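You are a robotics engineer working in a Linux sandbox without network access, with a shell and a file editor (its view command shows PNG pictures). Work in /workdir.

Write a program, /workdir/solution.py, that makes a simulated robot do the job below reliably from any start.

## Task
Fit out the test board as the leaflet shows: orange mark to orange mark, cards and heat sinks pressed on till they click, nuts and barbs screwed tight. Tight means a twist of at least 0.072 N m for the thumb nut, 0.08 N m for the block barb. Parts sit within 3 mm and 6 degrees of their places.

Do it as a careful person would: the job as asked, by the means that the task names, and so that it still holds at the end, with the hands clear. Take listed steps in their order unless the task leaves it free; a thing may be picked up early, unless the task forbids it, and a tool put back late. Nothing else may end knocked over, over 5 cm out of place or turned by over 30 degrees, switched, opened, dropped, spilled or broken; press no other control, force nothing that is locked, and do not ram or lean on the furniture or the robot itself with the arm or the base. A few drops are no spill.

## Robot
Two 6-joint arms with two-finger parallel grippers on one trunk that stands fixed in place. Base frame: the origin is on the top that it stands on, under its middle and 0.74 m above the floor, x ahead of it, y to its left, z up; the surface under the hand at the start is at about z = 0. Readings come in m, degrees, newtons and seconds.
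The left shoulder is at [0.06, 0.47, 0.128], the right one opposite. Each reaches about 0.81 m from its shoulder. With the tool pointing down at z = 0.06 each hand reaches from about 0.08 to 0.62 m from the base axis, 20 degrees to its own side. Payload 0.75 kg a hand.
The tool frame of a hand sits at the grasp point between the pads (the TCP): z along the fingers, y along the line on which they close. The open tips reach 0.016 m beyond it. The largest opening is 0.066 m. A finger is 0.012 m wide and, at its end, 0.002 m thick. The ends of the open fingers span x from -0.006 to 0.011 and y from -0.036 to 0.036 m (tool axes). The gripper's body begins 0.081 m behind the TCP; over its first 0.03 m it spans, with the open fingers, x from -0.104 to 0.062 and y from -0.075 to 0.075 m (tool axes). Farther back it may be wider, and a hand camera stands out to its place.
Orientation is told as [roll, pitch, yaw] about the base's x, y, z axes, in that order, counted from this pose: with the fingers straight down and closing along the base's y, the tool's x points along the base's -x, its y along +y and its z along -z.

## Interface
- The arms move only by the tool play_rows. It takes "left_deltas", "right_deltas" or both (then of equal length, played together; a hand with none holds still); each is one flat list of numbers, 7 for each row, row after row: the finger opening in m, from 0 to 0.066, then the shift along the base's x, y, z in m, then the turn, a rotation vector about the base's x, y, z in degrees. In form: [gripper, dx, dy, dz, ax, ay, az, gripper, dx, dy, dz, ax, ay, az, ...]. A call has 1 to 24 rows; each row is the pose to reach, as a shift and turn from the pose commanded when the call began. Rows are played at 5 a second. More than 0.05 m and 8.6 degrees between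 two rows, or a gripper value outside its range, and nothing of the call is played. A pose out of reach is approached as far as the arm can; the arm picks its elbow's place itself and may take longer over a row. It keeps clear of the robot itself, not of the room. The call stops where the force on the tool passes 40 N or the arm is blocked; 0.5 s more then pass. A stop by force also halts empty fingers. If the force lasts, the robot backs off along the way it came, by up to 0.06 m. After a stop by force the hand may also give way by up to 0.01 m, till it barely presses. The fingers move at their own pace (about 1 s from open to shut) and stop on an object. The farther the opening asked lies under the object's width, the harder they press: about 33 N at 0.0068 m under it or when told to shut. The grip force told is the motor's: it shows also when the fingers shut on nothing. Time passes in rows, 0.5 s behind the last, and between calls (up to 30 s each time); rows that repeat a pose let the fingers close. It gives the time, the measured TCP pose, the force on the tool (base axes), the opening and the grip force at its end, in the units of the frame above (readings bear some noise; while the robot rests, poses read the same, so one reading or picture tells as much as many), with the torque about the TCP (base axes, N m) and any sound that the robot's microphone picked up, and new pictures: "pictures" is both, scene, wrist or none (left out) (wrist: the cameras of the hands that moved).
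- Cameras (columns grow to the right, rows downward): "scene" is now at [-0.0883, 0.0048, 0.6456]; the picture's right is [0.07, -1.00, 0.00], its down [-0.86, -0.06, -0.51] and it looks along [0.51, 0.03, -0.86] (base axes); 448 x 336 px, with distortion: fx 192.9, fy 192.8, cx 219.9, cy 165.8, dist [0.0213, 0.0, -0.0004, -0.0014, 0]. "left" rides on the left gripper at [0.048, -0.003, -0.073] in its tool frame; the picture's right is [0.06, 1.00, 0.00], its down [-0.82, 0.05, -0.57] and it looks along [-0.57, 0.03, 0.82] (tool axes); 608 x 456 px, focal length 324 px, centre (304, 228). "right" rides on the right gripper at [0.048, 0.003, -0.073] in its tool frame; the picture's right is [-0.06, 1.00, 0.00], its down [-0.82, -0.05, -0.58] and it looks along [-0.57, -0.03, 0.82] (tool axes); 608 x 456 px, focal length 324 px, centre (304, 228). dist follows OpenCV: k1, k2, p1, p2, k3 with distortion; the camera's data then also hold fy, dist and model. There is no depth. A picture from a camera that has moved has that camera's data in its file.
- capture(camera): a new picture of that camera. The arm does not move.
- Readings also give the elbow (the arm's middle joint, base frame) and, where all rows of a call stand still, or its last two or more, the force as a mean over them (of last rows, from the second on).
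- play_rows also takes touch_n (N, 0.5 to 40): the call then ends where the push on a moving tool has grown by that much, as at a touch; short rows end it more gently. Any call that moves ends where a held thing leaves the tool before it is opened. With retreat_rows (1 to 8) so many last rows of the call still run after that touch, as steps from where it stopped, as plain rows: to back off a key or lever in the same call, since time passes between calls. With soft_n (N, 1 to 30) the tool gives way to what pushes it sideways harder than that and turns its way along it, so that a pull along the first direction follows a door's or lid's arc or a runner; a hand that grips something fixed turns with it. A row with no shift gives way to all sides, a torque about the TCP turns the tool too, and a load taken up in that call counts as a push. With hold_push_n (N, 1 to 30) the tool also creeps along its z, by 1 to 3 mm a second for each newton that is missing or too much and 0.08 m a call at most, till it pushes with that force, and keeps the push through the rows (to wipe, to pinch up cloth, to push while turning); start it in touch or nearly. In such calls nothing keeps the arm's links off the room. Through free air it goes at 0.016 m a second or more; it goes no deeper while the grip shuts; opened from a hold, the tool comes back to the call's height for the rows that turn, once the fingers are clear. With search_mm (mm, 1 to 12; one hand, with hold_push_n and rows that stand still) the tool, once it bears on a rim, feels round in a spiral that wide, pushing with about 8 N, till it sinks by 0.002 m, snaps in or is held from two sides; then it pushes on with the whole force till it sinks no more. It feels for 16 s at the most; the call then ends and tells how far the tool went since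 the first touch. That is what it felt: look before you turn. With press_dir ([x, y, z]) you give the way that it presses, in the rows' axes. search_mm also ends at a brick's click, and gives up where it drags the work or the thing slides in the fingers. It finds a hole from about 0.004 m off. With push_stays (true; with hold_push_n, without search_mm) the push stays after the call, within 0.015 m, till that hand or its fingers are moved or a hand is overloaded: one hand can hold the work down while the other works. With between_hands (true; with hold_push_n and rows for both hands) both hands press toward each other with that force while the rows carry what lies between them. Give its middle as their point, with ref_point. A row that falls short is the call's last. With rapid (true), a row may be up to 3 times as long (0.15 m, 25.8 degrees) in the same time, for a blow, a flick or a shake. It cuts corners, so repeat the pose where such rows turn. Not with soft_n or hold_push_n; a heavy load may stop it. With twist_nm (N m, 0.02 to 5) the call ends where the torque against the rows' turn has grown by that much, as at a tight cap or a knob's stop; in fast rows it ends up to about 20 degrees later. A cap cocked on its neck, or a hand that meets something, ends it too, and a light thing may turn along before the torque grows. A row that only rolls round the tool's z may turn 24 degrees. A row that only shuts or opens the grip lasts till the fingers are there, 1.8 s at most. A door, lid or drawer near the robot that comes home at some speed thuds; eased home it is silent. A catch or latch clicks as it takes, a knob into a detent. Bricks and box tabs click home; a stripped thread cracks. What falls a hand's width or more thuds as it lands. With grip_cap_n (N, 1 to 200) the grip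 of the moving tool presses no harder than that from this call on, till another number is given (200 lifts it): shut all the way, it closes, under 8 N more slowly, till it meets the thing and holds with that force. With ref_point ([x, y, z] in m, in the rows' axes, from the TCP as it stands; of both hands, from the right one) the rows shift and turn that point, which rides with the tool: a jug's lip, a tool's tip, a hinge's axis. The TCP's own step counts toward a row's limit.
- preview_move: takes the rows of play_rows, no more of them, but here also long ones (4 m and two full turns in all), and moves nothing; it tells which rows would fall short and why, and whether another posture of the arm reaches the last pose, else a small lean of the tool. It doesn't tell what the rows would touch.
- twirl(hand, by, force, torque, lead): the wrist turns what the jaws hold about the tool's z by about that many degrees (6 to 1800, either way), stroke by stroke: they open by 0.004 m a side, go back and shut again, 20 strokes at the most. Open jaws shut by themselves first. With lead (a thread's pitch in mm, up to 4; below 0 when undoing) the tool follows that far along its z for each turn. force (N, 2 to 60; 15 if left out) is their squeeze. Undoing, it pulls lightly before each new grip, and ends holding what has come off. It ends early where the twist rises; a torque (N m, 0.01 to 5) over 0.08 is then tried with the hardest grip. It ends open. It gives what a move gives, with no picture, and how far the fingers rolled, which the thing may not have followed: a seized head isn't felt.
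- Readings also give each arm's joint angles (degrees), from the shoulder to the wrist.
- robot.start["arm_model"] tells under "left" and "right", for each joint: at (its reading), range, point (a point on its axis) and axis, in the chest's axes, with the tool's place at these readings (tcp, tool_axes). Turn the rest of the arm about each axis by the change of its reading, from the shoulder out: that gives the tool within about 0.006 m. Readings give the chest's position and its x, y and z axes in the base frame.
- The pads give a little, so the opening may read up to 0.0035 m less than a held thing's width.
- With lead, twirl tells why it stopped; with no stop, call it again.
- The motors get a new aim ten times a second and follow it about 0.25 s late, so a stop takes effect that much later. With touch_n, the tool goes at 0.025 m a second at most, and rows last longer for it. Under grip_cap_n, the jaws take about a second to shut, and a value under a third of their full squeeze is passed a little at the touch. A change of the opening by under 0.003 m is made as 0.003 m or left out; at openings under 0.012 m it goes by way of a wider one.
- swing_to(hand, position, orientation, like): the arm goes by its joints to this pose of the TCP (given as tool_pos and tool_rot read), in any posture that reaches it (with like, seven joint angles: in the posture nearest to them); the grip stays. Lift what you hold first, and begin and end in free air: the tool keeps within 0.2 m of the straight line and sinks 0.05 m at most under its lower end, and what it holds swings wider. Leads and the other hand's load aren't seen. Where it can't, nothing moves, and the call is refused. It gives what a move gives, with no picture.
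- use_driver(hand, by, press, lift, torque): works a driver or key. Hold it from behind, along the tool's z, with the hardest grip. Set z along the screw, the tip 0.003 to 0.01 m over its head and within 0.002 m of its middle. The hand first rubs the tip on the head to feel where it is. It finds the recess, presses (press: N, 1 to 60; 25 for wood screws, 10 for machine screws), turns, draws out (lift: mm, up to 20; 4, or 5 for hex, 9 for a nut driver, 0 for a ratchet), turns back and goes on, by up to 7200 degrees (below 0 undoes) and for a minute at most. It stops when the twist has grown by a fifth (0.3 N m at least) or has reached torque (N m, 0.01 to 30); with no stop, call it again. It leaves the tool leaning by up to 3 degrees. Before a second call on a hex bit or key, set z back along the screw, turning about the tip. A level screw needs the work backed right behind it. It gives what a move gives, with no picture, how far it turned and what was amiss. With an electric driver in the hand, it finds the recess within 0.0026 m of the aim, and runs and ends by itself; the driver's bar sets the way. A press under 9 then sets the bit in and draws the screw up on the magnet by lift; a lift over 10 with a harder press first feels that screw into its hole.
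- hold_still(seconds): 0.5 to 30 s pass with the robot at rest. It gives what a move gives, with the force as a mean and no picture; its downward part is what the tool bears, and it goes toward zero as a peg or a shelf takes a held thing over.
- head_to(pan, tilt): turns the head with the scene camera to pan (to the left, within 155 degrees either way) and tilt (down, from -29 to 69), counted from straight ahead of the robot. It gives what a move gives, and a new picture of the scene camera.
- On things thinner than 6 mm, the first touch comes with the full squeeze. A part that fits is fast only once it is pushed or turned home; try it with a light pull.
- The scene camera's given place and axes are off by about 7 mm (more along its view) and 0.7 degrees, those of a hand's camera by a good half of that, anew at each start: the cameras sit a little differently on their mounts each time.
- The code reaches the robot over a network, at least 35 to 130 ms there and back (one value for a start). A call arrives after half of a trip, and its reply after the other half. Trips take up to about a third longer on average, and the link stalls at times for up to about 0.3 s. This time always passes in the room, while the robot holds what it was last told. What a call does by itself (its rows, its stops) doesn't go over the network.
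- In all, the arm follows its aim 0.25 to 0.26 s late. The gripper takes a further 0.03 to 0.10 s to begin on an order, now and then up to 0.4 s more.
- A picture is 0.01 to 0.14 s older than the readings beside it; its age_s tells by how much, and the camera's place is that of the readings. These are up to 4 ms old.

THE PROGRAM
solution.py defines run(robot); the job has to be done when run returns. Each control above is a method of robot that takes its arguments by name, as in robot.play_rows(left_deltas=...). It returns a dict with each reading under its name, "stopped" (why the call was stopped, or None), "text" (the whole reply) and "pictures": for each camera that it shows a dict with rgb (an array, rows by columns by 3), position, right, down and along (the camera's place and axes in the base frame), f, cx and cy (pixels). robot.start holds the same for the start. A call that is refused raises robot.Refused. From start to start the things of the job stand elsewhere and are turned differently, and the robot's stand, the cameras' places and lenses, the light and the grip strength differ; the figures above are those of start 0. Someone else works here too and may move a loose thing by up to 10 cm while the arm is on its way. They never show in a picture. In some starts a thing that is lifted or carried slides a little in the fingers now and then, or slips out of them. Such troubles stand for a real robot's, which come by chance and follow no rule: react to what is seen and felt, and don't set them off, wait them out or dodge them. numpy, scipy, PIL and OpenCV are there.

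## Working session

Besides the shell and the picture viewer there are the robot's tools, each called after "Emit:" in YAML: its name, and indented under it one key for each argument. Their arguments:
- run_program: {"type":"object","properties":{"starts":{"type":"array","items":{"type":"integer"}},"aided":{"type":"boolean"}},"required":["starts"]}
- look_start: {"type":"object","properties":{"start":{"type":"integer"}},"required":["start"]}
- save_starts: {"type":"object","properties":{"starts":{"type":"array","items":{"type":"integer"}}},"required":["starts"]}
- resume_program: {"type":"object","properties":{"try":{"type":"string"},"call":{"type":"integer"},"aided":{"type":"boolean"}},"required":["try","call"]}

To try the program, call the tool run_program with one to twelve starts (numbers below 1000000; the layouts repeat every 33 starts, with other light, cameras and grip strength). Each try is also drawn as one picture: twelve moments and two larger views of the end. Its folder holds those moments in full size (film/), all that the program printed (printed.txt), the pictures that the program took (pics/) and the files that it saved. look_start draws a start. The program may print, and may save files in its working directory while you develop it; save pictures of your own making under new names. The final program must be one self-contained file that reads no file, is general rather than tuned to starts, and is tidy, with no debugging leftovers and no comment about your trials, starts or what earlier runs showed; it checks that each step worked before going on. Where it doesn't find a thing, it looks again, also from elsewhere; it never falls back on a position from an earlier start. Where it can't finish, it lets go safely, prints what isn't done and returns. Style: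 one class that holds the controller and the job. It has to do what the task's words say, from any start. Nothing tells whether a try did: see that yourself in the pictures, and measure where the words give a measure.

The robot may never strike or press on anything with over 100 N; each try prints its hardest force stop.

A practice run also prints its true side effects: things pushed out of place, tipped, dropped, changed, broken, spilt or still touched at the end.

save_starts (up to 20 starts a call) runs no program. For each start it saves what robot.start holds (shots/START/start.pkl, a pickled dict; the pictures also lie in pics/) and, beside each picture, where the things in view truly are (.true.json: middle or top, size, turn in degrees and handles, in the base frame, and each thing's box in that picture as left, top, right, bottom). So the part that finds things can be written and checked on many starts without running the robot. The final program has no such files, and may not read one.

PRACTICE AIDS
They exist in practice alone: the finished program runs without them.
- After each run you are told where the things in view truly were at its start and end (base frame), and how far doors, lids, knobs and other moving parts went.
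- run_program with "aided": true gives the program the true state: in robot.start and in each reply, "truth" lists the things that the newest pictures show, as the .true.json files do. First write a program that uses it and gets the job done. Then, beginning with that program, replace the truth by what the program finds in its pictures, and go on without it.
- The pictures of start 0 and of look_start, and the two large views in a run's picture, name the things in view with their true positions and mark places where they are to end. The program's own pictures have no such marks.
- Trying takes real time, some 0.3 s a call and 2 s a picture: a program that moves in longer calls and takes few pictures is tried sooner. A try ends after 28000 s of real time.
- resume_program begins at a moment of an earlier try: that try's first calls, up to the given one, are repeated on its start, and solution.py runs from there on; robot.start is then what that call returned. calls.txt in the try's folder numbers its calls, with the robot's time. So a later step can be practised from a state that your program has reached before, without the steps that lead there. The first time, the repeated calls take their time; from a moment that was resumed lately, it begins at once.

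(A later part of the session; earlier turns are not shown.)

```bash
cd /workdir && cat src/35_fit.py src/40_search.py; cat dev/x_ins.py
```

```text
# ------------------------------------------------------------------------------------ fitting models to pictures

def tone_of(view):
    """The picture, slightly smoothed. Also notes its grain."""
    if not hasattr(view, 'tone'):
        view.tone = cv2.GaussianBlur(view.rgb, (0, 0), 0.7)
        steps = np.diff(view.tone[:160:2, ::4].astype(float), axis=0)
        view.grain = float(np.mean(np.sort(length(steps), None)[:steps.size // 5])) / 2 + 0.1
    return view.tone


def edge_strength(view, slope, brightness):
    """From 0 to 1: how sure a slope of the tone is an edge, in shade as in light."""
    slope = np.maximum(slope - 0.7 * view.grain, 0)
    return slope / (slope + 1.5 * view.grain + 0.015 * (brightness + 25))


def unhidden(view, points, blockers):
    pixels, depth = project(view, points)
    clear = (depth > 20) & ((pixels > 3) & (pixels < np.array(view.rgb.shape[1::-1]) - 4)).all(1)
    for model, T in blockers:
        back = invert(T)
        clear[clear] = ~hidden_by(model, (back @ view.pose)[:3, 3], carry(back, points[clear]))
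    return clear


def edges_in_view(model, T, view, blockers=()):
    """The model's visible edge points: places, pixels, normals in the picture, and lengths in pixels."""
    edges = model.edges
    sight = unit((invert(T) @ view.pose)[:3, 3] - edges[:, :3])
    left, right = (sight * edges[:, 6:9]).sum(1), (sight * edges[:, 9:12]).sum(1)
    edges = edges[np.where(edges[:, 12] > 0, left * right < 0, np.maximum(left, right) > 0.12)]
    edges = edges[unhidden(view, carry(T, edges[:, :3]), [(model, T), *blockers])]
    points = carry(T, edges[:, :3])
    pixels = project(view, points)[0]
    along = project(view, points + (edges[:, 3:6] * edges[:, 13:]) @ T[:3, :3].T)[0] - pixels
    return points, pixels, unit(along)[:, ::-1] * (1, -1), length(along)


def edge_profiles(view, pixels, normals, reach):
    """The edges that cross each point's normal within reach: offsets and strengths from 0 to 1."""
    offsets = np.arange(-reach - 2, reach + 3, dtype=float)
    spots = (pixels[:, None, None] + offsets[:, None, None] * normals[:, None, None]
             + np.array([-1.0, 0, 1])[:, None] * (normals[:, ::-1] * (1, -1))[:, None, None]).astype(np.float32)
    tone = cv2.remap(tone_of(view), spots.reshape(len(pixels), -1, 2), None, cv2.INTER_LINEAR,
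                     borderMode=cv2.BORDER_REPLICATE).reshape(len(pixels), -1, 3, 3).astype(np.float32)
    across = length((tone[:, 2:] - tone[:, :-2]).mean(2)) / 2
    sideways = length(tone[:, 1:-1, 2] - tone[:, 1:-1, 0])[:, 1:-1] / 2
    before, here, after = across[:, :-2], across[:, 1:-1], across[:, 2:]
    peak = (here > before) & (here >= after)
    fine = np.where(peak, (after - before) / np.maximum(4 * here - 2 * before - 2 * after, 1e-9), 0)
    return offsets[2:-2] + fine, peak * edge_strength(view, here - 0.8 * sideways, tone[:, 2:-2, 1, 1])


def fit_edges(sights, T, doubt, prior=None, reaches=(6, 3, 2, 2)):
    """Lays a model's edges on those in the pictures.

    sights: (model, view, blockers) for each picture; doubt: the covariance of the prior frame.
    Gives the frame, its covariance and the share of the edges that the pictures bear out."""
    prior, stiffness = T if prior is None else prior, np.linalg.inv(doubt)
    normal, share = stiffness, 0.0
    for reach in reaches:
        rows = []
        for model, view, blockers in sights:
            points, pixels, normals, sizes = edges_in_view(model, T, view, blockers)
            if len(points):
                slopes = np.einsum('na,nai->ni', normals, pixel_slopes(view, points, T[:3, 3]))
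                rows.append((slopes, sizes, *edge_profiles(view, pixels, normals, reach)))
        if not rows:
            return T, doubt, 0.0
        slopes, sizes, offsets, strengths = (np.concatenate(column) for column in zip(*rows))
        step, pull, each = np.zeros(6), gap(prior, T), np.arange(len(slopes))
        for width in np.geomspace(0.55 * reach, 0.6, 5):
            misses = offsets - (slopes @ step)[:, None]
            votes = strengths * np.exp(-0.5 * (misses / width) ** 2)
            best = votes.argmax(1)
            weight = votes[each, best] * strengths[each, best] * sizes / 8 / 0.4 ** 2
            normal = stiffness + slopes.T @ (weight[:, None] * slopes)
            step = np.linalg.solve(normal, stiffness @ pull + slopes.T @ (weight * offsets[each, best]))
        T, share = nudged(T, step), sizes @ votes[each, best] / sizes.sum()
    return T, np.linalg.inv(normal), share


def doubt_of(shift, degrees):
    """A covariance from the spreads along and about the three axes."""
    return np.diag(np.r_[np.broadcast_to(shift, 3), np.broadcast_to(degrees, 3) * DEG] ** 2)


def doubt_along(ray, depth, sideways, degrees):
    """A covariance with one spread along a ray and another across it."""
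    doubt = doubt_of(sideways, degrees)
    doubt[:3, :3] += (depth ** 2 - sideways ** 2) * np.outer(unit(ray), unit(ray))
    return doubt


# ------------------------------------------------------------------------------------ searching pictures for models

EXPLAINED, COVERED = 254, 255
CELL, LEVELS = 3, np.arange(3, 70, 8)


def colour_names(rgb):
    """Each pixel's place in COLOURS, with the light's cast taken out."""
    logs = np.log(cv2.GaussianBlur(rgb, (0, 0), 0.8) + np.float32(6))
    red, blue, bright = logs[..., 0] - logs[..., 1], logs[..., 2] - logs[..., 1], logs.max(-1)
    pale = (np.abs(red) < 0.12) & (np.abs(blue + 0.03) < 0.18) & (bright > 4.4)
    if pale.mean() > 0.05:
        red, blue = red - np.median(red[pale]), blue - np.median(blue[pale])
    glints = cv2.GaussianBlur(np.abs(bright - cv2.GaussianBlur(bright, (0, 0), 2)), (0, 0), 2) > 0.018
    rules = {'blue': (blue > 0.13) & (red < -0.18), 'green': (red < -0.14) & (blue < 0.08),
             'red': (red > 0.4) & (blue > -0.25), 'orange': (red > 0.34) & (blue < -0.25),
             'gold': (blue < -0.26) & (glints | (blue + red < -0.62)), 'dark': bright < 4.3,
             'grey': (np.abs(red) < 0.14) & (np.abs(blue + 0.04) < 0.24)}
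    return np.select(list(rules.values()), [COLOURS.index(name) for name in rules]).astype(np.uint8)


def outline_mask(view, bodies, rim=3):
    """The pixels that the bodies cover, and a rim around them."""
    mask = np.zeros(view.rgb.shape[:2], np.uint8)
    for model, T in bodies:
        for piece in model.pieces:
            corners = carry(T, piece.corners)
            depth = project(view, corners)[1]
            front = depth > 12
            share = ((depth[front, None] - 12) / (depth[front, None] - depth[~front]))[..., None]
            cut = (1 - share) * corners[front, None] + share * corners[~front]
            if front.any():
                pixels = project(view, np.vstack([corners[front], cut.reshape(-1, 3)]))[0]
                cv2.fillConvexPoly(mask, cv2.convexHull(pixels.round().astype(np.int32)), 1)
    return cv2.dilate(mask, np.ones((2 * rim + 1, 2 * rim + 1), np.uint8)) > 0


def prepare(view):
    """Adds the maps that a search reads: the edges' doubled directions at two scales, and the colours."""
    if hasattr(view, 'fields'):
        return
    tone = tone_of(view).astype(np.float32)
    across, down = cv2.Sobel(tone, -1, 1, 0, scale=1 / 8), cv2.Sobel(tone, -1, 0, 1, scale=1 / 8)
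    add = lambda image: cv2.transform(image, np.ones((1, 3)))
    doubled = np.dstack([add(across * across - down * down), add(2 * across * down)])
    size = cv2.magnitude(doubled[..., 0], doubled[..., 1]) + 1e-6
    covered = outline_mask(view, view.blockers)
    covered[[0, -1]] = covered[:, [0, -1]] = True
    strength = edge_strength(view, np.sqrt(size), tone[..., 1]) ** 2 * ~covered
    edges = np.dstack([doubled * (strength / size)[..., None], strength])
    view.fields = []
    for blur in (float(np.clip(550 / view.pose[2, 3], 2, 4)), 1.0):
        spread = cv2.GaussianBlur(edges, (0, 0), blur)
        view.fields.append((127 * spread[..., :2] / (spread[..., 2:] + 0.16 / blur)).astype(np.int8).reshape(-1, 2))
    edgy = np.uint8(length(spread[..., :2]) > 0.15)
    edges = view.fields[1].reshape(*edgy.shape, 2) * edgy[..., None] / np.float32(127)
    spread = cv2.GaussianBlur(np.dstack([edges, length(edges)]), (0, 0), 5)
    view.edgy = cv2.dilate(255 * edgy, np.ones((7, 7), np.uint8))
    view.knotty = np.uint8(np.clip(850 * (spread[..., 2] - length(spread[..., :2])), 0, 255))
    view.colours = np.where(covered, COVERED, colour_names(view.rgb)).astype(np.uint8)


def masked(view, bodies, lined=(), rim=3):
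    """A copy of the view in which a search passes over the bodies, and over the edges of the lined ones."""
    prepare(view)
    lines = np.zeros(view.rgb.shape[:2], np.uint8)
    for model, T in lined:
        columns, rows = edges_in_view(model, T, view)[1].round().astype(int).T
        lines[rows, columns] = 1
    covered = outline_mask(view, bodies, rim) | (cv2.dilate(lines, np.ones((7, 7), np.uint8)) > 0)
    return Record(**{**vars(view), 'colours': np.maximum(view.colours, covered * np.uint8(EXPLAINED))})


def pixel_index(view, flat):
    """Where the rays (x / z and y / z in the camera's frame) fall in the flattened picture."""
    rows, columns = view.rgb.shape[:2]
    u, v = flat[0] * view.f + np.float32(view.centre[0] + 0.5), flat[1] * view.f + np.float32(view.centre[1] + 0.5)
    return np.clip(v, 0, rows - 1).astype(np.int32) * columns + np.clip(u, 0, columns - 1).astype(np.int32)


def aspect_of(sight):
    polar, azimuth = np.arccos(0.9999 * sight[..., 2]), np.arctan2(sight[..., 1], sight[..., 0])
    return (polar * 8 / np.pi).astype(int) * 16 + (azimuth * 7.999 / np.pi + 8).astype(int)


def aspects_of(model):
    """For 8 x 16 directions of sight: some of the model's visible edge points and of its coloured spots."""
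    if not hasattr(model, 'aspects'):
        random, edges, skin = np.random.default_rng(0), model.edges, model.skin[model.skin[:, 6] > 0]
        edges, skin, lines, spots = random.permutation(edges)[:1200], random.permutation(skin)[:300], [], []
        for polar, azimuth in (grid(range(8), range(-8, 8)) + 0.5) * np.pi / 8:
            sight = np.array([np.sin(polar) * np.cos(azimuth), np.sin(polar) * np.sin(azimuth), np.cos(polar)])
            left, right = edges[:, 6:9] @ sight, edges[:, 9:12] @ sight
            seen = edges[np.where(edges[:, 12] > 0, left * right < 0, np.maximum(left, right) > 0.12)][:300]
            seen = seen[~hidden_by(model, 2000 * sight, seen[:, :3])] if len(seen) else edges
            share = np.cumsum(seen[:, 13] * length(np.cross(seen[:, 3:6], sight)))
            lines.append(seen[np.searchsorted(share, (np.arange(56) + 0.5) / 56 * share[-1]), :6])
            seen = skin[skin[:, 3:6] @ sight > 0.25]
            seen = seen[~hidden_by(model, 2000 * sight, seen[:, :3])] if len(seen) else skin
            spots.append(np.resize(seen[:, [0, 1, 2, 6]], (24, 4)))
        model.aspects = np.float32(lines).transpose(0, 2, 1).copy(), np.float32(spots).transpose(0, 2, 1).copy()
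    return model.aspects


def likeness(model, poses, views, fine):
    """How well the pictures bear out the model at each pose, by its edges and by its colours (each up to 1)."""
    lines, spots = aspects_of(model)
    sums, poses, size = np.zeros((4, len(poses))), np.float32(poses), length(model.corners).max()
    for view in views:
        back = np.float32(invert(view.pose))
        place = carry(back, poses[:, :3, 3])
        ahead = np.flatnonzero((np.abs(place[:, :2]) < place[:, 2:] * (0.94, 0.7) + size).all(1)
                               & (length(place) < 480 + size))
        if not len(ahead):
            continue
        prepare(view)
        axes, place = back[:3, :3] @ poses[ahead, :3, :3], place[ahead, :, None]
        aspect = aspect_of(unit(-(place * axes).sum(1)))
        weight = np.minimum(200 / length(place[..., 0]), 1.3) ** 2
        x, y, z = (axes @ lines[aspect, :3] + place).transpose(1, 0, 2)
        dx, dy, dz = (axes @ lines[aspect, 3:]).transpose(1, 0, 2)
        x, y = x / np.maximum(z, 1), y / np.maximum(z, 1)
        dx, dy, index = dx - x * dz, dy - y * dz, pixel_index(view, (x, y))
        field = view.fields[fine].take(index, 0)
        behind = view.colours.take(index)
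        shown = behind < EXPLAINED
        doubled = np.array([dy * dy - dx * dx, -2 * dx * dy]) * (shown / (dx * dx + dy * dy + np.float32(1e-6)))
        match = (field[..., 0] * doubled[0] + field[..., 1] * doubled[1]) / 127
        one_sided = ((match - (match.sum(1) / (shown.sum(1) + 1e-6))[:, None]) * doubled).mean(2)
        x, y, z = (axes @ spots[aspect, :3] + place).transpose(1, 0, 2)
        names = view.colours.take(pixel_index(view, (x / np.maximum(z, 1), y / np.maximum(z, 1))))
        sums[:, ahead] += weight * [match.mean(1) - 0.7 * np.hypot(*one_sided),
                                    shown.mean(1) + 0.15 * (behind == EXPLAINED).mean(1),
                                    (names == spots[aspect, 3]).mean(1), (names < EXPLAINED).mean(1)]
    return sums[0] / (sums[1] + 0.3), sums[2] / (sums[3] + 0.3)


def distinct(kind, poses, values, count):
    """The best of the poses that differ from each other, three at most in one place."""
    chosen = []
    while len(chosen) < count and len(values) and values.max() > 0:
        best = poses[np.argmax(values)]
        chosen.append(best)
        away, axes = length(poses[:, :3, 3] - best[:3, 3]), np.einsum('nij,ij->nj', poses[:, :3, :3], best[:3, :3])
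        heading = (1, axes[:, 0], np.abs(axes[:, 0]))[kind.folds]
        crowded = sum(length(pose[:3, 3] - best[:3, 3]) < 14 for pose in chosen) >= 3
        values = np.where((away < 7) & (axes[:, 2] > 0.85) & (heading > 0.85) | (away < 14) & crowded, 0, values)
    return np.reshape(chosen, (-1, 4, 4))


def climb(score, poses, spread, random, rounds=6):
    """Improves each of the poses by random steps of falling size. Gives the poses and their scores, best first."""
    for k in range(rounds):
        steps = random.normal(size=(len(poses), 60, 6)) * spread * 0.72 ** k * random.uniform(0.2, 1, (len(poses), 60, 1))
        steps[:, 0] = 0
        trials = nudged(poses[:, None], steps)
        values = score(trials.reshape(-1, 4, 4), int(k >= rounds // 2)).reshape(len(poses), -1)
        poses = trials[np.arange(len(poses)), values.argmax(1)]
    order = np.argsort(-values.max(1))
    return poses[order], values.max(1)[order]


def volume_of(views, name, region, levels):
    """The mean of one of the pictures' maps, from 0 to 1, in the cells of the region at each of the levels."""
    shape = tuple((np.ptp(region, axis=0) // CELL).astype(int))
    cells, sums = region[0] + CELL * grid(*map(range, shape)), np.zeros((len(levels), *shape, 2), np.float32)
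    for view in views:
        rays = np.c_[cells, np.zeros(len(cells))] - view.pose[:3, 3]
        near = ((length(rays) < 480) & (rays @ view.pose[:3, 2] > 60)).reshape(*shape, 1)
        image = np.dstack([getattr(view, name), np.full_like(view.colours, 255)]) * (view.colours < EXPLAINED)[..., None]
        for level, height in zip(sums, levels[levels < view.pose[2, 3] - 20]):
            level += near * from_above(view, image, region[0], shape, CELL, height)
    return sums[..., 0] / (sums[..., 1] + 100)


def knots_in(views, region):
    """The places where edges of all directions meet, as on a small part, and how strongly; strongest first."""
    knots = cv2.GaussianBlur(volume_of(views, 'knotty', region, np.array([10, 16, 26])).max(0), (0, 0), 1.3)
    cells = np.argwhere((knots == cv2.dilate(knots, np.ones((7, 7)))) & (knots > 0.25))
    order = np.argsort(-knots[tuple(cells.T)])
    return region[0] + CELL * cells[order], knots[tuple(cells[order].T)]


def orientations(kind):
    """The ways in which a part may lie, each as a list of its turns about the vertical."""
    for rest in [*kind.rests, *kind.leans]:
        folds = kind.folds if abs(rest[2, 2]) > 0.9 else 1
        turns = (round(2 * np.pi * kind.radius / 6) + 8) // folds if folds else 1
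        yield about(Z, np.arange(turns) * 2 * np.pi / turns / max(folds, 1)) @ rest


def dropped(kind, poses, ground, tips=False):
    """The poses, raised or lowered till the part rests on the ground. tips: it also tips over till it lies lowest."""
    poses, points = poses.copy(), np.float32(kind.outline[::len(kind.outline) // 100 + 1])
    ground = cv2.erode(ground, np.ones((5, 5), np.uint8))
    for part in np.array_split(poses, len(poses) // 2000 + 1):
        places = carry(np.float32(part), points)
        under = height_at(ground, places)
        lifts, rows = np.float32(under - places[..., 2]), np.flatnonzero(tips & (np.ptp(under, axis=1) > 2))
        levers = np.float32(places[rows, :, :2] - part[rows, None, :2, 3]).transpose(0, 2, 1)
        for size in (0.16, 0.08, 0.08, 0.04, 0.02) * bool(len(rows)):
            slopes = np.float32(size * grid((0, -1, 1), (0, -1, 1)))
            trials = lifts[rows, None] - slopes @ levers
            best = trials.max(2).argmin(1)
            lifts[rows] = trials[np.arange(len(rows)), best]
            part[rows] = nudged(part[rows], slopes[best] @ [(0, 0, 0, 0, -1, 0), (0, 0, 0, 1, 0, 0)])
        part[:, 2, 3] += lifts.max(1)
    return poses


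def poses_around(kind, place, reach):
    steps = grid(*[np.arange(-20, 21, 2.5)] * 2, [0])
    spots = frame(np.r_[place, 0] + steps[length(steps) < reach])
    return (spots[:, None] @ np.vstack(list(orientations(kind)))).reshape(-1, 4, 4)


def poses_on_edges(kind, views, region, most=20000):
    """The poses in the region at which the part's upper edges lie best on edges in the pictures."""
    reach, found = int(kind.radius / CELL) + 2, []
    volume = volume_of(views, 'edgy', region + CELL * reach * np.array([[-1], [1]]), LEVELS)
    rows, columns = np.array(volume.shape[1:]) - 2 * reach
    cells = np.c_[region[0] + CELL * grid(range(rows), range(columns)), np.zeros(rows * columns)]
    for turns in orientations(kind):
        points = aspects_of(kind.model)[0][aspect_of(turns[0, 2, :3]), :3, ::2].T
        for T in turns:
            places = carry(T, points) - carry(T, kind.model.corners)[:, 2].min() * Z
            steps = np.c_[np.clip(places[:, 2] // 8, 0, len(LEVELS) - 1), places[:, :2] / CELL + reach + 0.5]
            share = sum(volume[k, i:i + rows, j:j + columns] for k, i, j in steps.astype(int)).ravel() / len(steps)
            best = np.flatnonzero(share > 0.45)
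            best = best[np.argsort(-share[best])[:4 * most // len(turns)]]
            found.append((frame(cells[best]) @ T, share[best]))
    poses, shares = (np.concatenate(column) for column in zip(*found))
    return poses[np.argsort(-shares)[:most]]
from x_base import *
class Ins(Logged):
    def missing(s,kind): return 0 if getattr(s,'nosearch',False) and s.parts and s.n>0 and s.started else super().missing(kind)
    started=False
    def add(s,kind): s.started=s.nosearch=True; return super().add(kind)
    def feel(s,arm,pose,deep):
        kind=arm.load.kind; foot=(invert(shoulder_frame(arm))@s.held_pose(arm)@frame(kind.foot))[:3,3]
        J=jacobian(arm.q+joint_errors(arm,arm.q),foot); t=np.linspace(0,1,49)[1:]
        spiral=(0.5+3*t)[:,None]*np.c_[np.cos(12*np.pi*t),np.sin(12*np.pi*t)]
        wrist=arm.q[3:5]+spiral@np.linalg.inv(J[:2,3:5]).T; shoulder=arm.q[1]-deep/J[2,1]
        for k,part in enumerate(np.split(wrist,4)):
            rows=np.tile(arm.q,(len(part),1)); rows[:,1]=shoulder; rows[:,3:5]=part
            s.play(arm,rows,touches=True); s.note('  spiral',None,k,gap(s.held_pose(arm),pose),arm.force)
            if s.height_over(arm,pose)<kind.entry-2.4: return k+1
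        return 0
    def insert(s,arm,pose):
        kind=arm.load.kind
        if kind.entry>4:
          for trial in range(s.trials):
            s.slide(arm,raised(pose,kind.entry+7)@invert(arm.grip),speed=6,rest=2)
            s.check_grip(arm)
            off=(0.6,1.2,1.8)[trial//2%3]; a=s.random.uniform(0,7); guess=frame((off*np.cos(a),off*np.sin(a),kind.entry))@pose
            touch=joints_for(arm,nudged(guess@invert(arm.grip),-arm.stray)); dip=-np.eye(6)[1]/jacobian(touch)[2,1]
            s.settle(arm,nudged(true_tool(arm,touch-3*dip),arm.stray),arm.grip@frame(kind.foot),np.r_[0.8,0.8,2,1.2*DEG,1.2*DEG,0.6/kind.radius if kind.folds else 10*DEG],3)
            travel=s.height_over(arm,pose)-kind.entry+5
            s.play(arm,arm.q+np.outer([0.3,0.6,0.85,1,1],travel*dip),touches=True)
            g=gap(s.held_pose(arm),pose); s.note('dipped',None,g,arm.force); t0=float(s.now()); how='direct'; k=0
            if g[2]>kind.entry-2.4:
                if trial%2==0: how='own'; k=s.feel(arm,pose,4)
                else:
                    how='search'; down=(invert(arm.shoulder)@UPRIGHT)[:3,:3]@-Z
                    s.play(arm,[arm.q]*2,touches=True,hold_push_n=8,search_mm=3,press_dir=[0,0,-1]); s.note('  searched',None,gap(s.held_pose(arm),pose),arm.force); s.anchor(arm)
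            print('RESULT',kind.name,how,k,'off %.1f'%length(g[:2]),'h %.1f'%(s.height_over(arm,pose)-kind.entry),'%.0f s'%(float(s.now())-t0))
            if s.clicked: return
            s.slide(arm,raised(s.tool(arm),kind.entry+3-s.height_over(arm,pose)),speed=4)
        return super().insert(arm,pose)
```

```bash
cd /workdir && cat src/10_geometry.py src/22_room.py; grep -n "^def \|^[A-Z_]* = " src/15_solids.py src/30_camera.py
```

```text
"""Fits out the test board with two arms.

Lengths are in mm and angles in radians unless a name says otherwise. The world frame has the
board's axes (x away from the robot, y to its left, z up) and its origin on the table top, under
the middle of the processor socket. A frame is a 4 x 4 matrix.
"""
import itertools
from types import SimpleNamespace as Record

import cv2
import numpy as np
from scipy.spatial import ConvexHull, cKDTree
from scipy.spatial.transform import Rotation

cv2.setNumThreads(1)

# ------------------------------------------------------------------------------------ geometry

X, Y, Z = np.eye(3)
DEG = np.pi / 180


def unit(v):
    v = np.asarray(v, float)
    return v / np.maximum(np.linalg.norm(v, axis=-1, keepdims=True), 1e-12)


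def length(v):
    return np.linalg.norm(v, axis=-1)


def frame(p=(0, 0, 0), axes=np.eye(3)):
    """The frame(s) with origin p and the given axes as columns."""
    p, axes = np.asarray(p, float), np.asarray(axes, float)
    T = np.zeros(np.broadcast_shapes(p.shape[:-1], axes.shape[:-2]) + (4, 4))
    T[..., :3, :3], T[..., :3, 3], T[..., 3, 3] = axes, p, 1
    return T


def turn(vector):
    """The frame(s) turned by a rotation vector."""
    v = np.asarray(vector, float)
    return frame(axes=Rotation.from_rotvec(v.reshape(-1, 3)).as_matrix().reshape(v.shape + (3,)))


def about(axis, angle):
    return turn(np.multiply.outer(angle, axis))


def turn_of(T):
    return Rotation.from_matrix(T[..., :3, :3]).as_rotvec()


def invert(T):
    axes = np.swapaxes(T[..., :3, :3], -1, -2)
    return frame(-(axes @ T[..., :3, 3:])[..., 0], axes)


def carry(T, points):
    """Points (n x 3) taken through one frame or many."""
    return points @ np.swapaxes(T[..., :3, :3], -1, -2) + T[..., None, :3, 3]


def nudged(T, step):
    """T shifted by step[:3] and turned about its own origin by step[3:], in the outer axes."""
    return frame(T[..., :3, 3] + step[..., :3], turn(step[..., 3:])[..., :3, :3] @ T[..., :3, :3])


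def gap(goal, T):
    """The step that nudges T onto goal."""
    return np.concatenate([goal[..., :3, 3] - T[..., :3, 3], turn_of(goal @ invert(T))], -1)


def raised(T, height):
    return frame(height * Z) @ T


def backed(T, distance):
    return T @ frame(-distance * Z)


def facing(z, y, p=(0, 0, 0)):
    """The frame(s) at p with the given z axis, and a y axis as near to y as can be."""
    z = unit(z)
    x = unit(np.cross(y, z))
    z = np.broadcast_to(z, x.shape)
    return frame(p, np.stack([x, np.cross(z, x), z], -1))


def grid(*axes):
    return np.stack(np.meshgrid(*axes, indexing='ij'), -1).reshape(-1, len(axes)).astype(float)


# ------------------------------------------------------------------------------------ the arms

UPPER_ARM, ELBOW_SET, FOREARM, HAND = np.hypot(59.55, 300), np.arctan2(59.55, 300), 300.0, 199.7
SHOULDERS = {'left': (59.9, 470, 128), 'right': (59.9, -470, 128)}
MOUNTS = {'left': frame((47.7, -2.85, -72.1)) @ turn(np.radians((-28.07, -26.43, 83.64))),
          'right': frame((47.7, 2.85, -73.6)) @ turn(np.radians((-26.86, -28.51, 90.21)))}
DOWN = frame(axes=np.diag([-1.0, 1.0, -1.0]))
JOINT_AXES = np.array([Z, Y, Y, Z, Y, Z])
LINKS = np.array([0 * Z, 0 * Z, (59.55, 0, 300), FOREARM * Z, 0 * Z, HAND * Z])
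JOINT_RANGE = {'left': np.radians([(-75, -95, 19, -110, 14, -168), (62, 68, 160, 110, 122, 168)]),
               'right': np.radians([(-62, -95, 19, -110, 14, -168), (75, 68, 160, 110, 122, 168)])}
SAG, FRICTION = np.radians([0, 1.43, 0.55, 0.45, 0.2, 0]), np.radians([0.15, 0.22, 0.17, 0.1, 0.14, 0.12])
JITTER = np.radians([0.1, 0.14, 0.2, 0.14, 0.18, 0.19])
STIFFNESS = np.array([200, 550, 550, 110, 250, 50]) * 1000.0  # N mm for a radian
# What is unknown about an arm: joint offsets, sag of four joints, shoulder frame, hand length, camera mount.
ARM_SPREAD = np.r_[[3 * DEG] * 6, [0.3 * DEG] * 4, 25, 25, 2, 0.3 * DEG, 0.3 * DEG, 0.1 * DEG,
                   1, [3] * 3, [0.7 * DEG] * 3]


def link_frames(q):
    """The frames behind the six joints, from the shoulder; the last is the tool's."""
    steps = turn(np.asarray(q)[..., None] * JOINT_AXES)
    steps[..., :3, 3] = LINKS
    for j in range(1, 6):
        steps[..., j, :, :] = steps[..., j - 1, :, :] @ steps[..., j, :, :]
    return steps


def forward(q):
    return link_frames(q)[..., 5, :, :]


def shoulder_and_elbow(radius, height):
    cosine = (radius ** 2 + height ** 2 - UPPER_ARM ** 2 - FOREARM ** 2) / (2 * UPPER_ARM * FOREARM)
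    bend = np.arccos(np.clip(cosine, -1, 1))
    lift = np.arctan2(FOREARM * np.sin(bend), UPPER_ARM + FOREARM * np.cos(bend))
    return np.arctan2(radius, height) - lift - ELBOW_SET, bend + ELBOW_SET


def inverse(T):
    """Joint angles for tool frames; out of reach, the elbow comes out stretched beyond its range."""
    x, y, z = np.moveaxis(T[..., :3, 3] - HAND * T[..., :3, 2], -1, 0)
    waist = np.arctan2(y, x)
    shoulder, elbow = shoulder_and_elbow(np.hypot(x, y), z)
    M = about(Y, -shoulder - elbow) @ about(Z, -waist) @ T
    return np.stack([waist, shoulder, elbow, np.arctan2(M[..., 1, 2], M[..., 0, 2]),
                     np.arccos(np.clip(M[..., 2, 2], -1, 1)), np.arctan2(M[..., 2, 1], -M[..., 2, 0])], -1)


def to_cylinder(q):
    """Coordinates in which a straight way keeps the hand's height and lean and the joints' ranges."""
    upper, fore = q[1] + ELBOW_SET, q[1] + q[2]
    return np.array([q[0], UPPER_ARM * np.sin(upper) + FOREARM * np.sin(fore),
                     UPPER_ARM * np.cos(upper) + FOREARM * np.cos(fore), q[3], fore + q[4], q[5]])


def from_cylinder(c):
    shoulder, elbow = shoulder_and_elbow(c[..., 1], c[..., 2])
    return np.stack([c[..., 0], shoulder, elbow, c[..., 3], c[..., 4] - shoulder - elbow, c[..., 5]], -1)


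def jacobian(q, point=None):
    """How a point that rides on the tool shifts and turns with each joint (6 x 6)."""
    links = link_frames(q)
    axes = np.einsum('jab,jb->ja', links[:, :3, :3], JOINT_AXES)
    point = links[5, :3, 3] if point is None else point
    return np.hstack([np.cross(axes, point - links[:, :3, 3]), axes]).T


def weight_moments(q):
    """The arm's weight on the shoulder, elbow, forearm roll and wrist pitch, each about 1 at most."""
    upper, fore = np.sin(q[..., 1] + ELBOW_SET), np.sin(q[..., 1] + q[..., 2])
    level = np.cos(q[..., 1] + q[..., 2])
    pitch = fore * np.cos(q[..., 3]) * np.cos(q[..., 4]) + level * np.sin(q[..., 4])
    return np.stack([0.6 * upper + 0.4 * fore, fore, -fore * np.sin(q[..., 3]) * np.sin(q[..., 4]), pitch], -1)


def dead_band(q):
    """How far the joints' aims may lie from their readings without moving them: the middle and half the width."""
    sag = SAG * np.r_[0, weight_moments(q), 0]
    return -sag, FRICTION + 0.53 * np.abs(sag)


def joint_errors(arm, q):
    errors = np.zeros_like(q) + arm.errors[:6]
    errors[..., 1:5] += arm.errors[6:10] * weight_moments(q)
    return errors


def shoulder_frame(arm):
    return nudged(arm.shoulder, arm.errors[10:16])


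def mount_frame(arm):
    return nudged(MOUNTS[arm.name], arm.errors[17:23])


def true_tool(arm, q):
    """Where the tool truly is in the world when the joints read q."""
    return true_links(arm, q)[2]


def true_links(arm, q):
    """The frames of the upper arm, the forearm and the tool."""
    links = shoulder_frame(arm) @ link_frames(q + joint_errors(arm, q))
    return links[..., 1, :, :], links[..., 2, :, :], backed(links[..., 5, :, :], -arm.errors[16])


def joints_for(arm, T):
    """What the joints read when the tool is truly at T."""
    q = inverse(invert(shoulder_frame(arm)) @ backed(T, arm.errors[16]))
    return q - joint_errors(arm, q - arm.errors[:6])


def within_range(arm, q, margin=0.0):
    low, high = JOINT_RANGE[arm.name]
    return ((q > low + margin) & (q < high - margin)).all(-1)


def camera_model(arm, q):
    """The hand camera's true frame, and its derivative by the arm's unknown errors (6 x 23)."""
    base, true_q = shoulder_frame(arm), q + joint_errors(arm, q)
    tool = true_tool(arm, q)
    camera = tool @ mount_frame(arm)
    joints = np.kron(np.eye(2), base[:3, :3]) @ jacobian(true_q, (invert(base) @ camera)[:3, 3])
    stand = np.eye(6)
    stand[:3, 3:] = np.cross(np.eye(3), camera[:3, 3] - base[:3, 3]).T
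    return camera, np.hstack([joints, joints[:, 1:5] * weight_moments(q), stand,
                              np.r_[tool[:3, 2], 0, 0, 0][:, None], np.kron(np.eye(2), tool[:3, :3])])


def refit_arm(arm):
    """Fits the arm's errors to all its sightings of the board and of its own fingers."""
    for _ in range(3):
        normal, right = np.diag(ARM_SPREAD ** -2.0), -arm.errors / ARM_SPREAD ** 2
        for q, seen, weight in arm.sightings:
            if q is None:
                miss, slope = gap(seen, mount_frame(arm)), np.eye(23)[17:]
            else:
                camera, slope = camera_model(arm, q)
                miss = gap(seen, camera)
            trust = 1 / np.sqrt(1 + miss @ weight @ miss / 20)
            normal += trust * slope.T @ weight @ slope
            right += trust * slope.T @ weight @ miss
        step = np.linalg.solve(normal, right)
        arm.errors, arm.doubt = arm.errors + step, np.linalg.inv(normal)
        if np.abs(step / ARM_SPREAD).max() < 0.01:
            break
STUDS, MEMORY_ROWS = grid((44, -44), (40, -40)), (78, -78, 102, -102)
POSTS = [(92, 85), (92, 5), (92, -27), (92, -69), (-68, 29), (-68, -29)]
RACK_ROWS = (187, 219, 251, 283)


def slot(half):
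    """A card slot along x, with a tower at each end."""
    return [box(2 * half, 8.4, (14, 21.7)), box((-half, 9 - half), 8.4, (14, 29.7)),
            box((half - 9, half), 8.4, (14, 29.7))]


def trough(outer, inner, floor, top):
    """A block with a groove; outer and inner are each a range in x and one in y."""
    (x0, x1), (y0, y1), (a0, a1), (b0, b1) = *outer, *inner
    return [box(*outer, (0, floor), seen=False), box((x0, a0), (y0, y1), (0, top)), box((a1, x1), (y0, y1), (0, top)),
            box((x0, x1), (y0, b0), (0, top)), box((x0, x1), (b1, y1), (0, top))]


BOARD = build([
    box((-92, 156), 268, (0, 5)), box((-82, 146), 244, (5, BOARD_TOP)), box(51.4, 44, (14, 17.8)),
    box((82, 102), (12, 78), (14, 16.5)), box((77, 107), (-63, -33), (14, 16.5)), box((-74, -62), 44, (14, 16.5)),
    box((82, 122), (107, 118), (14, 27)), box((82, 136), (-119, -106), (14, 29)),
    *[drum(4, (14, 23.5), at) for at in POSTS], *[drum(8, (14, 26.8), at) for at in STUDS],
    *[drum(4, (14, 53.7), at) for at in STUDS], *placed(frame((134, 10, 0)) @ about(Z, np.pi / 2), slot(48.8)),
    *[piece for y in MEMORY_ROWS for piece in placed(frame(y * Y), slot(73))]], 3)
PCB = build(BOARD.pieces[1:], 200)
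STORES = build([
    *[piece for y in RACK_ROWS for piece in trough(((-88, 72), (y - 16, y + 16)), ((-76, 60), (y - 4, y + 4)), 4, 18)],
    *trough(((105, 149), (172, 348)), ((116, 134), (184, 336)), 4, 28),
    box((-85, 59), (-348, -172), (0, 4)), box((-73, -49), (-221, -195), (0, 14)),
    *[drum(3.4, (0, 10), at) for at in grid((-13, 27), (-197, -239, -281, -323))],
    *[piece for y in (-272, -318) for piece in ring(22, 14.2, (0, 10), (-58, y))]], 3)
RACK = build([box((-88, 72), (171, 299), (0, 18)), box((105, 149), (172, 348), (0, 28))], 200)
ROOM = build([box((-460, 440), (630, 640), (0, 3000)), box((432, 440), (-760, 640), (0, 3000)),
              box((-88, 160), (-760, -450), (0, 22)), box((-75, 145), (-760, -470), (0, 105)),
              box((215, 440), (-760, -580), (0, 280))], 200)
MAST = build([drum(96, (0, 50)), drum(80, (0, 110)), drum(60, (0, 900))], 200)
ARM_FOOT = build([drum(212, (-128, -116)), drum(136, (-128, -40)), box((-195, 0), 115, (-128, -55))], 200)
LEAFLET = build([solid(np.vstack([grid((-96, 96), (-210, 210), [0]), grid([52.5], (-210, 210), [265])]), seen=False),
                 mark([(-96.3, -210, 0), (-96.3, 210, 0), (52.2, 210, 265), (52.2, -210, 265)], (-0.87, 0, 0.49), 'grey')], 6)
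# The leaflet may stand anywhere in here until it has been seen.
LEAFLET_ROOM = build([solid(np.vstack([grid((205, 440), (-275, 310), [0]), grid((355, 440), (-275, 310), [275])]))], 200)
TABLE = np.array([(-360, -440), (415, 595)])
MAP_CORNER, MAP_SHAPE = np.array([-460, -760]), (900, 1400)
MARGINS = (0.8, 3, 7, 14, 24)

# ------------------------------------------------------------------------------------ the hands

TIP, PAD_MIDDLE = 16.0, 3.2


def finger(side):
    """One finger with its inner face at y = 0. The marks are the lines of its outline that the camera sees."""
    body = np.array([(-1.7, 0, TIP), (8.2, 0, TIP), (-1.7, 1.8, TIP), (8.2, 1.8, TIP), (15.3, 13, -15), (-10, 13, -15),
                     (-22, 0, -57), (26, 0, -57), (-22, 26, -57), (26, 26, -57), *grid((-22, 26), (0, 26), [-74])])
    lines = np.array([(body[3], body[4]), (body[1], body[0]), (body[0], (-13.3, 2.8, -30))])
    flip, toward = np.array([1, side, 1]), unit((48, 0, -73))
    return build([solid(body * flip, seen=False)], 2), build(
        [box(1, 1, (-300, -299), seen=False), *[mark(line * flip, toward) for line in lines]], 2)


def outline_points(model, spacing):
    """Points all over a model, about that far apart."""
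    dense = build([solid(piece.corners) for piece in model.pieces if piece.normal is None], spacing / 2)
    points = np.vstack([dense.edges[:, :3], dense.skin[:, :3]])
    return np.vstack([model.corners, points[np.unique(np.floor(points / spacing), axis=0, return_index=True)[1]]])


FINGERS, FINGER_LINES = ({side: finger(side)[k] for side in (-1, 1)} for k in (0, 1))
PALM = build([box(44, 152, (-99, -73)), box((-104, 25), 50, (-137, -96)), box((20, 66), 44, (-112, -66)),
              box(64, 64, (-225, -130))], 200)
UPPER = build([box(44, 56, (110, 270)), box((-25, 85), 96, (255, 325))], 200)
FORE = build([box(50, 96, (-25, 90)), box(56, 64, (90, 325))], 200)
FINGER_POINTS = np.vstack([points[(points[:, 2] <= high) & (points[:, 2] > low)] for points, high, low in (
    (outline_points(FINGERS[1], 3.5), TIP, 6), (outline_points(FINGERS[1], 8), 6, -25),
    (outline_points(FINGERS[1], 16), -25, -80))])
PALM_POINTS, UPPER_POINTS, FORE_POINTS = outline_points(PALM, 26), outline_points(UPPER, 70), outline_points(FORE, 70)
HAND_MARKS = np.array([(0, 0, TIP), (0, 75, -75), (0, -75, -75)])


def hand_points(opening):
    """Points on the hand, and for each the least margin (a place in MARGINS) that it keeps."""
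    one = FINGER_POINTS + opening / 2 * Y
    points = np.vstack([one, one * (1, -1, 1), PALM_POINTS])
    return points, (points[:, 2] < 6).astype(int) + (points[:, 2] < -40)


def off_own_body(arm, q):
    """Whether the robot, going by its readings, lets the hand be that near to the arm's foot and to the mast."""
    tools, clear = frame(SHOULDERS[arm.name]) @ forward(q), np.ones(len(q), bool)
    for axis, below, above in ((SHOULDERS[arm.name][:2], 121, 80), ((0, 0), 62, 40)):
        near = length(tools[:, :2, 3] - axis) < below + 190
        points = carry(np.float32(tools[near]), np.float32(hand_points(66)[0][::3]))
        clear[near] &= (length(points[..., :2] - axis) > np.where(points[..., 2] < 115, below, above)).all(1)
    return clear


def hand_bodies(tool, opening):
    return [(FINGERS[side], tool @ frame(side * opening / 2 * Y)) for side in (-1, 1)] + [(PALM, tool)]


def touching(points, margin, bodies):
    """Which points come nearer to one of the bodies (a model and its frame) than the margin."""
    hit, margin = np.zeros(points.shape[:-1], bool), np.broadcast_to(margin, points.shape[:-1])
    for model, T in bodies:
        corners = carry(T, model.corners)
        near = ((points > corners.min(0) - MARGINS[-1]) & (points < corners.max(0) + MARGINS[-1])).all(-1)
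        if near.any():
            hit[near] |= distance_to(model, carry(invert(T), points[near])) < margin[near]
    return hit


def heap(heights, model, T):
    """Raises a height map (1 mm cells, heights in 0.1 mm) to the top of a model."""
    normals = model.planes[:, :3] @ T[:3, :3].T
    planes = np.float32(np.c_[normals, model.planes[:, 3] - normals @ T[:3, 3] - 0.2])
    solids = [piece for piece in model.pieces if piece.normal is None]
    for piece, own in zip(solids, np.split(planes, model.firsts[1:])):
        corners = carry(T, piece.corners)[:, :2] - MAP_CORNER
        low, high = np.clip([corners.min(0), corners.max(0) + 2], 0, MAP_SHAPE).astype(int)
        x, y = (np.arange(low[k], high[k], dtype=np.float32) + MAP_CORNER[k] for k in (0, 1))
        top, bottom = np.full((2, len(x), len(y)), [[[3000]], [[-1000]]], np.float32)
        for a, b, c, d in own:
            level = -(a * x[:, None] + b * y + d) / (c if abs(c) > 1e-5 else 1e-5)
            top, bottom = (np.minimum(top, level), bottom) if c > -1e-5 else (top, np.maximum(bottom, level))
        window = heights[low[0]:high[0], low[1]:high[1]]
        window[:] = np.maximum(window, np.where(top >= bottom, 10 * top - 2, 0))


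def cell_of(points):
    i = np.clip(points[..., 0] + np.float32(0.5 - MAP_CORNER[0]), 0, MAP_SHAPE[0] - 1).astype(np.int32)
    j = np.clip(points[..., 1] + np.float32(0.5 - MAP_CORNER[1]), 0, MAP_SHAPE[1] - 1).astype(np.int32)
    return i * MAP_SHAPE[1] + j


def height_at(heights, points):
    return heights.take(cell_of(points)) / 10


def with_margins(heights):
    """The height map grown by each of the margins."""
    sizes = [2 * round(0.85 * margin) + 1 for margin in MARGINS]
    return np.stack([cv2.dilate(heights, np.ones((size, size), np.uint8)) + np.int16(10 * margin)
                     for size, margin in zip(sizes, MARGINS)])
src/15_solids.py:5:COLOURS = (None, 'grey', 'dark', 'blue', 'green', 'gold', 'orange', 'red')
src/15_solids.py:8:def solid(corners, colour=None, seen=True):
src/15_solids.py:13:def span(size):
src/15_solids.py:17:def box(x, y, z, colour=None, seen=True):
src/15_solids.py:22:def circle(diameter, z, at=(0, 0)):
src/15_solids.py:28:def drum(diameter, z, at=(0, 0), colour=None, seen=True):
src/15_solids.py:32:def mark(corners, normal, colour=None):
src/15_solids.py:37:def patch(x, y, z, normal=Z, colour=None):
src/15_solids.py:42:def ring(diameter, hole, z, at=(0, 0), colour=None):
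src/15_solids.py:46:def rounded_box(x, y, z, radius, colour=None):
src/15_solids.py:51:def placed(T, pieces):
src/15_solids.py:56:def hull_of(piece):
src/15_solids.py:71:def build(pieces, step=2.0):
src/15_solids.py:96:def distance_to(model, points):
src/15_solids.py:102:def hidden_by(model, eye, points):
src/30_camera.py:5:def project(view, points):
src/30_camera.py:11:def on_level(view, pixels, height):
src/30_camera.py:18:def from_above(view, image, corner, shape, cell, height):
src/30_camera.py:27:def is_green(rgb):
src/30_camera.py:32:def bright_pads(view, slack):
src/30_camera.py:53:def match_pads(spots, slack):
src/30_camera.py:73:def pixel_slopes(view, points, pivot):
src/30_camera.py:81:def locate_by_pads(view, slack):
```

```bash
cd /workdir && cat dev/e11.py; cat dev/tools.py; cat dev/lg.sh; cat dev/build.py; ls dev runs | head -150
```

```text
from tools import *
# grip_in benchmark: from the logged prior, and from a prior that is wrong by a slide or a swing
j=Job.__new__(Job); j.random=np.random.default_rng(0); j.note=lambda *a:None; R=np.random.default_rng(1); res={}
for d in sorted(glob.glob('/workdir/runs/02[2-4]_*')):
    run=os.path.basename(d)
    try: V,st=load(run)
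    except Exception as e: continue
    seen=set(); j.arms=st.arms; j.base=st.base; j.leaflet=st.leaflet
    for v in V:
        if not v.load: seen=set(); continue
        name,g,grip=v.load; K=KIND[name]
        if len(seen)>=3: continue
        first=not seen; seen.add(v.n)
        if name=='block barb': g+=12; grip=invert(K.grasps[g]) if 1 else grip
        elif not K.folds: g+=12
        arm=Record(**{**vars(v.arm),'load':Record(kind=K),'grasp':g,'grip':grip,'share':0 if first else 0.5}); t=time.time()
        base,share=j.grip_in(arm,v,None); dt=time.time()-t
        foot=lambda T:(T@frame(K.foot))[:3,3]
        down=-v.tool[2,:3]*(1,0,1); pads=frame((PAD_MIDDLE,0,TIP-5)); out=[]
        for step in (np.r_[-2*down,0,0,0],np.r_[-5*down,0,0,0],np.r_[0,0,0,0,8*DEG,0],np.r_[0,0,0,0,-18*DEG,0]):
            arm.grip=nudged(pads,step)@invert(pads)@base; arm.share=0.5; got,sh=j.grip_in(arm,v,None)
            out.append('%.1f/%.0f'%(length(foot(got)-foot(base)),np.degrees(np.arccos(min(1,got[:3,2]@base[:3,2])) if not K.folds else length(gap(got,base)[3:]))))
        gg=gap(base,grip); print(run,v.n,name[:12],'share %.2f'%share,'moved',gg[:3].round(1),(gg[3:]/DEG).round(),' '.join(out),'%.2fs'%dt)
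import sys,time,pickle,os,glob; sys.path.insert(0,'/workdir/dev')
from job import *
np.set_printoptions(precision=2,suppress=True,linewidth=190)
MODELS=dict(F1=FINGERS[1],F0=FINGERS[-1],PALM=PALM,FORE=FORE,UPPER=UPPER,**{k.name:k.model for k in KINDS}); KIND={k.name:k for k in KINDS}
def load(run,tag=None,ns=None,state='state.pkl'):
    d=glob.glob(f'/workdir/runs/{run}')[0]; st=pickle.load(open(d+'/'+state,'rb')); arms={a['name']:Record(**a) for a in st['arms']}; V=[]
    for f in sorted(glob.glob(d+'/w/*.pkl'),key=lambda f:int(os.path.basename(f)[:-4])):
        if ns is not None and int(os.path.basename(f)[:-4]) not in ns: continue
        m=pickle.load(open(f,'rb'))
        if tag is not None and m['tag'] not in ([tag] if isinstance(tag,str) else tag): continue
        v=Record(**m); v.rgb=cv2.imread(f[:-3]+'png')[:,:,::-1].copy(); v.centre=np.array([303.5,227.5]); v.arm=arms[m['arm']]; v.run=run
        v.blockers=[(MODELS[n],T) for n,T in v.blockers]; v.cover=[(MODELS[n],T) for n,T in v.cover]
        V.append(v)
    st=Record(**st); st.arms=list(arms.values()); st.dir=d
    st.shift=np.r_[np.round((st.base[:2,3]-(-303,-25))/50)*50+(-303,-25),0]
    return V,st
def truth(st):
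    return [(k[0],np.array(k[1:])+st.shift,t.get('yaw',t.get('turn')),t) for k,t in st.things.items()]
def dummy(st):
    j=Job.__new__(Job); j.random=np.random.default_rng(0); j.arms=st.arms; j.base=st.base; j.parts=[]; j.leaflet=st.leaflet; j.maps={}
    for a in j.arms: a.load=None
    j.furnish(); return j
def vis(model,T,v,others=()):
    E=model.edges; eye=(invert(T)@v.pose)[:3,3]; d=unit(eye-E[:,:3]); a,b=(d*E[:,6:9]).sum(1),(d*E[:,9:12]).sum(1)
    k=np.nonzero(np.where(E[:,12]>0,a*b<0,np.maximum(a,b)>0.1))[0]
    return k[~hidden_by(model,eye,E[k,:3])]
def crop(v,items,centre,half,size=380,gamma=0.8,upright=True):
    """virtual camera aimed at centre, showing +-half mm, z up; items=[(model,T)]"""
    c=np.array(centre,float); d=c-v.pose[:3,3]; P=facing(d,-Z if abs(unit(d)[2])<0.97 else -X,v.pose[:3,3]); f=size/2/half*length(d)
    w=Record(pose=P,f=f,centre=np.array([size/2,size/2])); K=lambda u:np.array([[u.f,0,u.centre[0]],[0,u.f,u.centre[1]],[0,0,1]])
    im=cv2.warpPerspective(v.rgb,K(v)@v.pose[:3,:3].T@P[:3,:3]@np.linalg.inv(K(w)),(size,size),flags=cv2.INTER_CUBIC|cv2.WARP_INVERSE_MAP)
    im=(255*(im/255.)**gamma).astype(np.uint8)
    for m,T,*col in items:
        k=vis(m,T,v)
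        for p in project(w,carry(T,m.edges[k,:3]))[0]:
            if np.abs(p).max()<1e4: cv2.circle(im,(int(p[0]*4),int(p[1]*4)),4,col[0] if col else (255,0,255),-1,cv2.LINE_AA,2)
    cv2.putText(im,str(getattr(v,'n','')),(2,12),0,0.4,(255,255,0),1); return im
def ortho(v,T,xr,yr,z,res=0.15,gamma=0.8,tick=10):
    """plane z of frame T; image x = T.x to the right, image y = T.y up"""
    w=Record(pose=invert(T)@v.pose,f=v.f,centre=v.centre); sh=(int((xr[1]-xr[0])/res),int((yr[1]-yr[0])/res))
    im=from_above(w,v.rgb,(xr[0],yr[0]),sh,res,z); im=np.ascontiguousarray((255*(im/255.)**gamma).astype(np.uint8).transpose(1,0,2)[::-1])
    return ticks(im,xr,yr,res,tick)
def ticks(im,xr,yr,res,tick):
    for x in np.arange(np.ceil(xr[0]/tick)*tick,xr[1],tick):
        for y in np.arange(np.ceil(yr[0]/tick)*tick,yr[1],tick):
            p=(int((x-xr[0])/res),int(im.shape[0]-1-(y-yr[0])/res)); cv2.drawMarker(im,p,(255,0,255) if x==0 or y==0 else (0,255,255),cv2.MARKER_CROSS,5,1)
            if y-tick<yr[0]: cv2.putText(im,'%d'%x,(p[0]-8,im.shape[0]-3),0,0.33,(255,0,0),1)
            if x-tick<xr[0]: cv2.putText(im,'%d'%y,(0,p[1]+3),0,0.33,(255,0,0),1)
    return im
def sheet(ims,cols,out='a'):
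    H=max(i.shape[0] for i in ims);W=max(i.shape[1] for i in ims); ims=[np.pad(i,((0,H-i.shape[0]),(0,W-i.shape[1]),(0,0))) for i in ims]
    while len(ims)%cols: ims.append(np.zeros_like(ims[0]))
    cv2.imwrite(f'/workdir/v/{out}.png',np.vstack([np.hstack(ims[k:k+cols]) for k in range(0,len(ims),cols)])[:,:,::-1])
def flow(ims,width,out='a'):
    rows=[[]]
    for i in ims:
        if rows[-1] and sum(j.shape[1] for j in rows[-1])+i.shape[1]>width: rows.append([])
        rows[-1].append(i)
    R=[]
    for r in rows:
        H=max(i.shape[0] for i in r); a=np.hstack([np.pad(i,((0,H-i.shape[0]),(0,0),(0,0))) for i in r]); R.append(np.pad(a,((0,0),(0,max(0,width-a.shape[1])),(0,0))))
    cv2.imwrite(f'/workdir/v/{out}.png',np.vstack(R)[:,:,::-1])
def thing(st,name,near=None):
    c=[(carry(st.base,np.array([k[1:]]))[0],t) for k,t in st.things.items() if k[0]==name]
    return min(c,key=lambda c:length(c[0]-near)) if near is not None else c[0]
def aim(V):
    """point where the views' aim rays meet"""
    A=np.zeros((3,3));b=np.zeros(3)
    for v in V: r=v.pose[:3,:3]@unit((0,110-228,324)); M=np.eye(3)-np.outer(r,r); A+=M; b+=M@v.pose[:3,3]
    return np.linalg.solve(A,b)
def share(model,T,V,blockers=(),w=0.6):
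    a=b=0
    for v in V:
        P,px,n,s=edges_in_view(model,T,v,blockers(v) if callable(blockers) else blockers)
        if len(P):
            o,st=edge_profiles(v,px,n,3); a+=s@(st*np.exp(-0.5*(o/w)**2)).max(1); b+=s.sum()
    return a/max(b,1)
def fingermask(v):
    return []
def dims(make,P,sets,free=None,rounds=3,span=1.2,doubt=None,step=1.5,blockers=()):
    """sets=[[T,views]]; coordinate search on the edge share"""
    P=dict(P)
    for r in range(rounds):
        m=build(make(Record(**P)),step)
        if doubt is not None:
            for s in sets: s[0]=fit_edges([(m,v,blockers(v) if callable(blockers) else blockers) for v in s[1]],s[0],doubt,reaches=(6,3,2) if r==0 else (2,2))[0]
        for k in (free or P):
            xs=P[k]+np.linspace(-1,1,7)*span*0.55**r
            sc=[np.mean([share(m,s[0],s[1],blockers,0.9 if r==0 else 0.6) for s in sets]) for m in (build(make(Record(**{**P,k:x})),step) for x in xs)]
            i=int(np.argmax(sc)); x=xs[i]
            if 0<i<6: x+=(xs[1]-xs[0])*(sc[i+1]-sc[i-1])/(4*sc[i]-2*sc[i+1]-2*sc[i-1]+1e-12)
            P[k]=round(float(x),2)
    m=build(make(Record(**P)),step); print(P,'share',[round(share(m,s[0],s[1],blockers),2) for s in sets]); return P,m
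#!/bin/bash
# lg.sh run [extra exclusion regex]
grep -v -E "^saved|stops so far: [0-9]+, the hardest at [0-9]+ N  $|stray \[${2:+|$2}" /workdir/runs/$1/out.txt | sed -e 's/; the commanded pose.*//' -e "s/stray change.*//" -e "s/{'stopped.*//" -e 's/-0\.0\b/0/g' -e 's/\b0\.0\b/0/g' -e 's/  */ /g' | cut -c1-230
import glob,sys
src=''.join(open(f).read() for f in sorted(glob.glob('/workdir/src/[0-9]*.py')))
open('/workdir/dev/job.py','w').write(src)
print(len(src.split('\n')),'lines')
dev:
__pycache__
b1.py
bmap1.py
bmap2.py
bmap3.py
bmap4.py
bmap5.py
build.py
cal1.py
cal2.py
d1.py
d2.py
d3.py
d4.py
d5.py
d6.py
d7.py
e1.py
e10.py
e11.py
e12.py
e13.py
e2.py
e3.py
e4.py
e5.py
e6.py
e7.py
e8.py
e9.py
ed.py
ex.py
fit_block_barb.pkl
fit_graphics_card.pkl
fit_long_heat_sink.pkl
fit_mounting_spring.pkl
fit_narrow_heat_sink.pkl
fit_processor.pkl
fit_square_heat_sink.pkl
fit_thumb_nut.pkl
fit_water_block.pkl
g1.py
g2.py
g3.py
g4.py
job.py
kin.py
lag1.py
lag10.py
lag11.py
lag2.py
lag3.py
lag4.py
lag5.py
lag6.py
lag7.py
lag8.py
lag9.py
lg.sh
lib0.py
m1.py
m10.py
m11.py
m12.py
m13.py
m14.py
m15.py
m2.py
m3.py
m4.py
m5.py
m6.py
m7.py
m8.py
m9.py
mv.py
p1.py
places.pkl
pm.py
s1.py
s2.py
self.pkl
sheet.py
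st1.py
t1.py
t2.py
tools.py
x_base.py
x_fit1.py
x_ins.py
x_self.py

runs:
002_start1
004_start0
005_start0
006_start0
006_start7
007_start0
008_start0
009_start0
009_start13
009_start20
010_start0
010_start13
011_start0
011_start33
011_start4
012_start0
012_start23
012_start9
013_start13
013_start16
013_start20
013_start26
013_start3
013_start30
013_start4
013_start5
014_start0
014_start1
014_start10
014_start12
014_start4
014_start7
015_start0
015_start1
015_start7
016_start1
016_start7
017_start0
018_start0
018_start1
019_start0
019_start1
019_start3
020_start0
020_start1
020_start4
020_start5
021_start3
022_start0
022_start1
022_start12
022_start20
022_start4
022_start7
023_start0
024_start0
```

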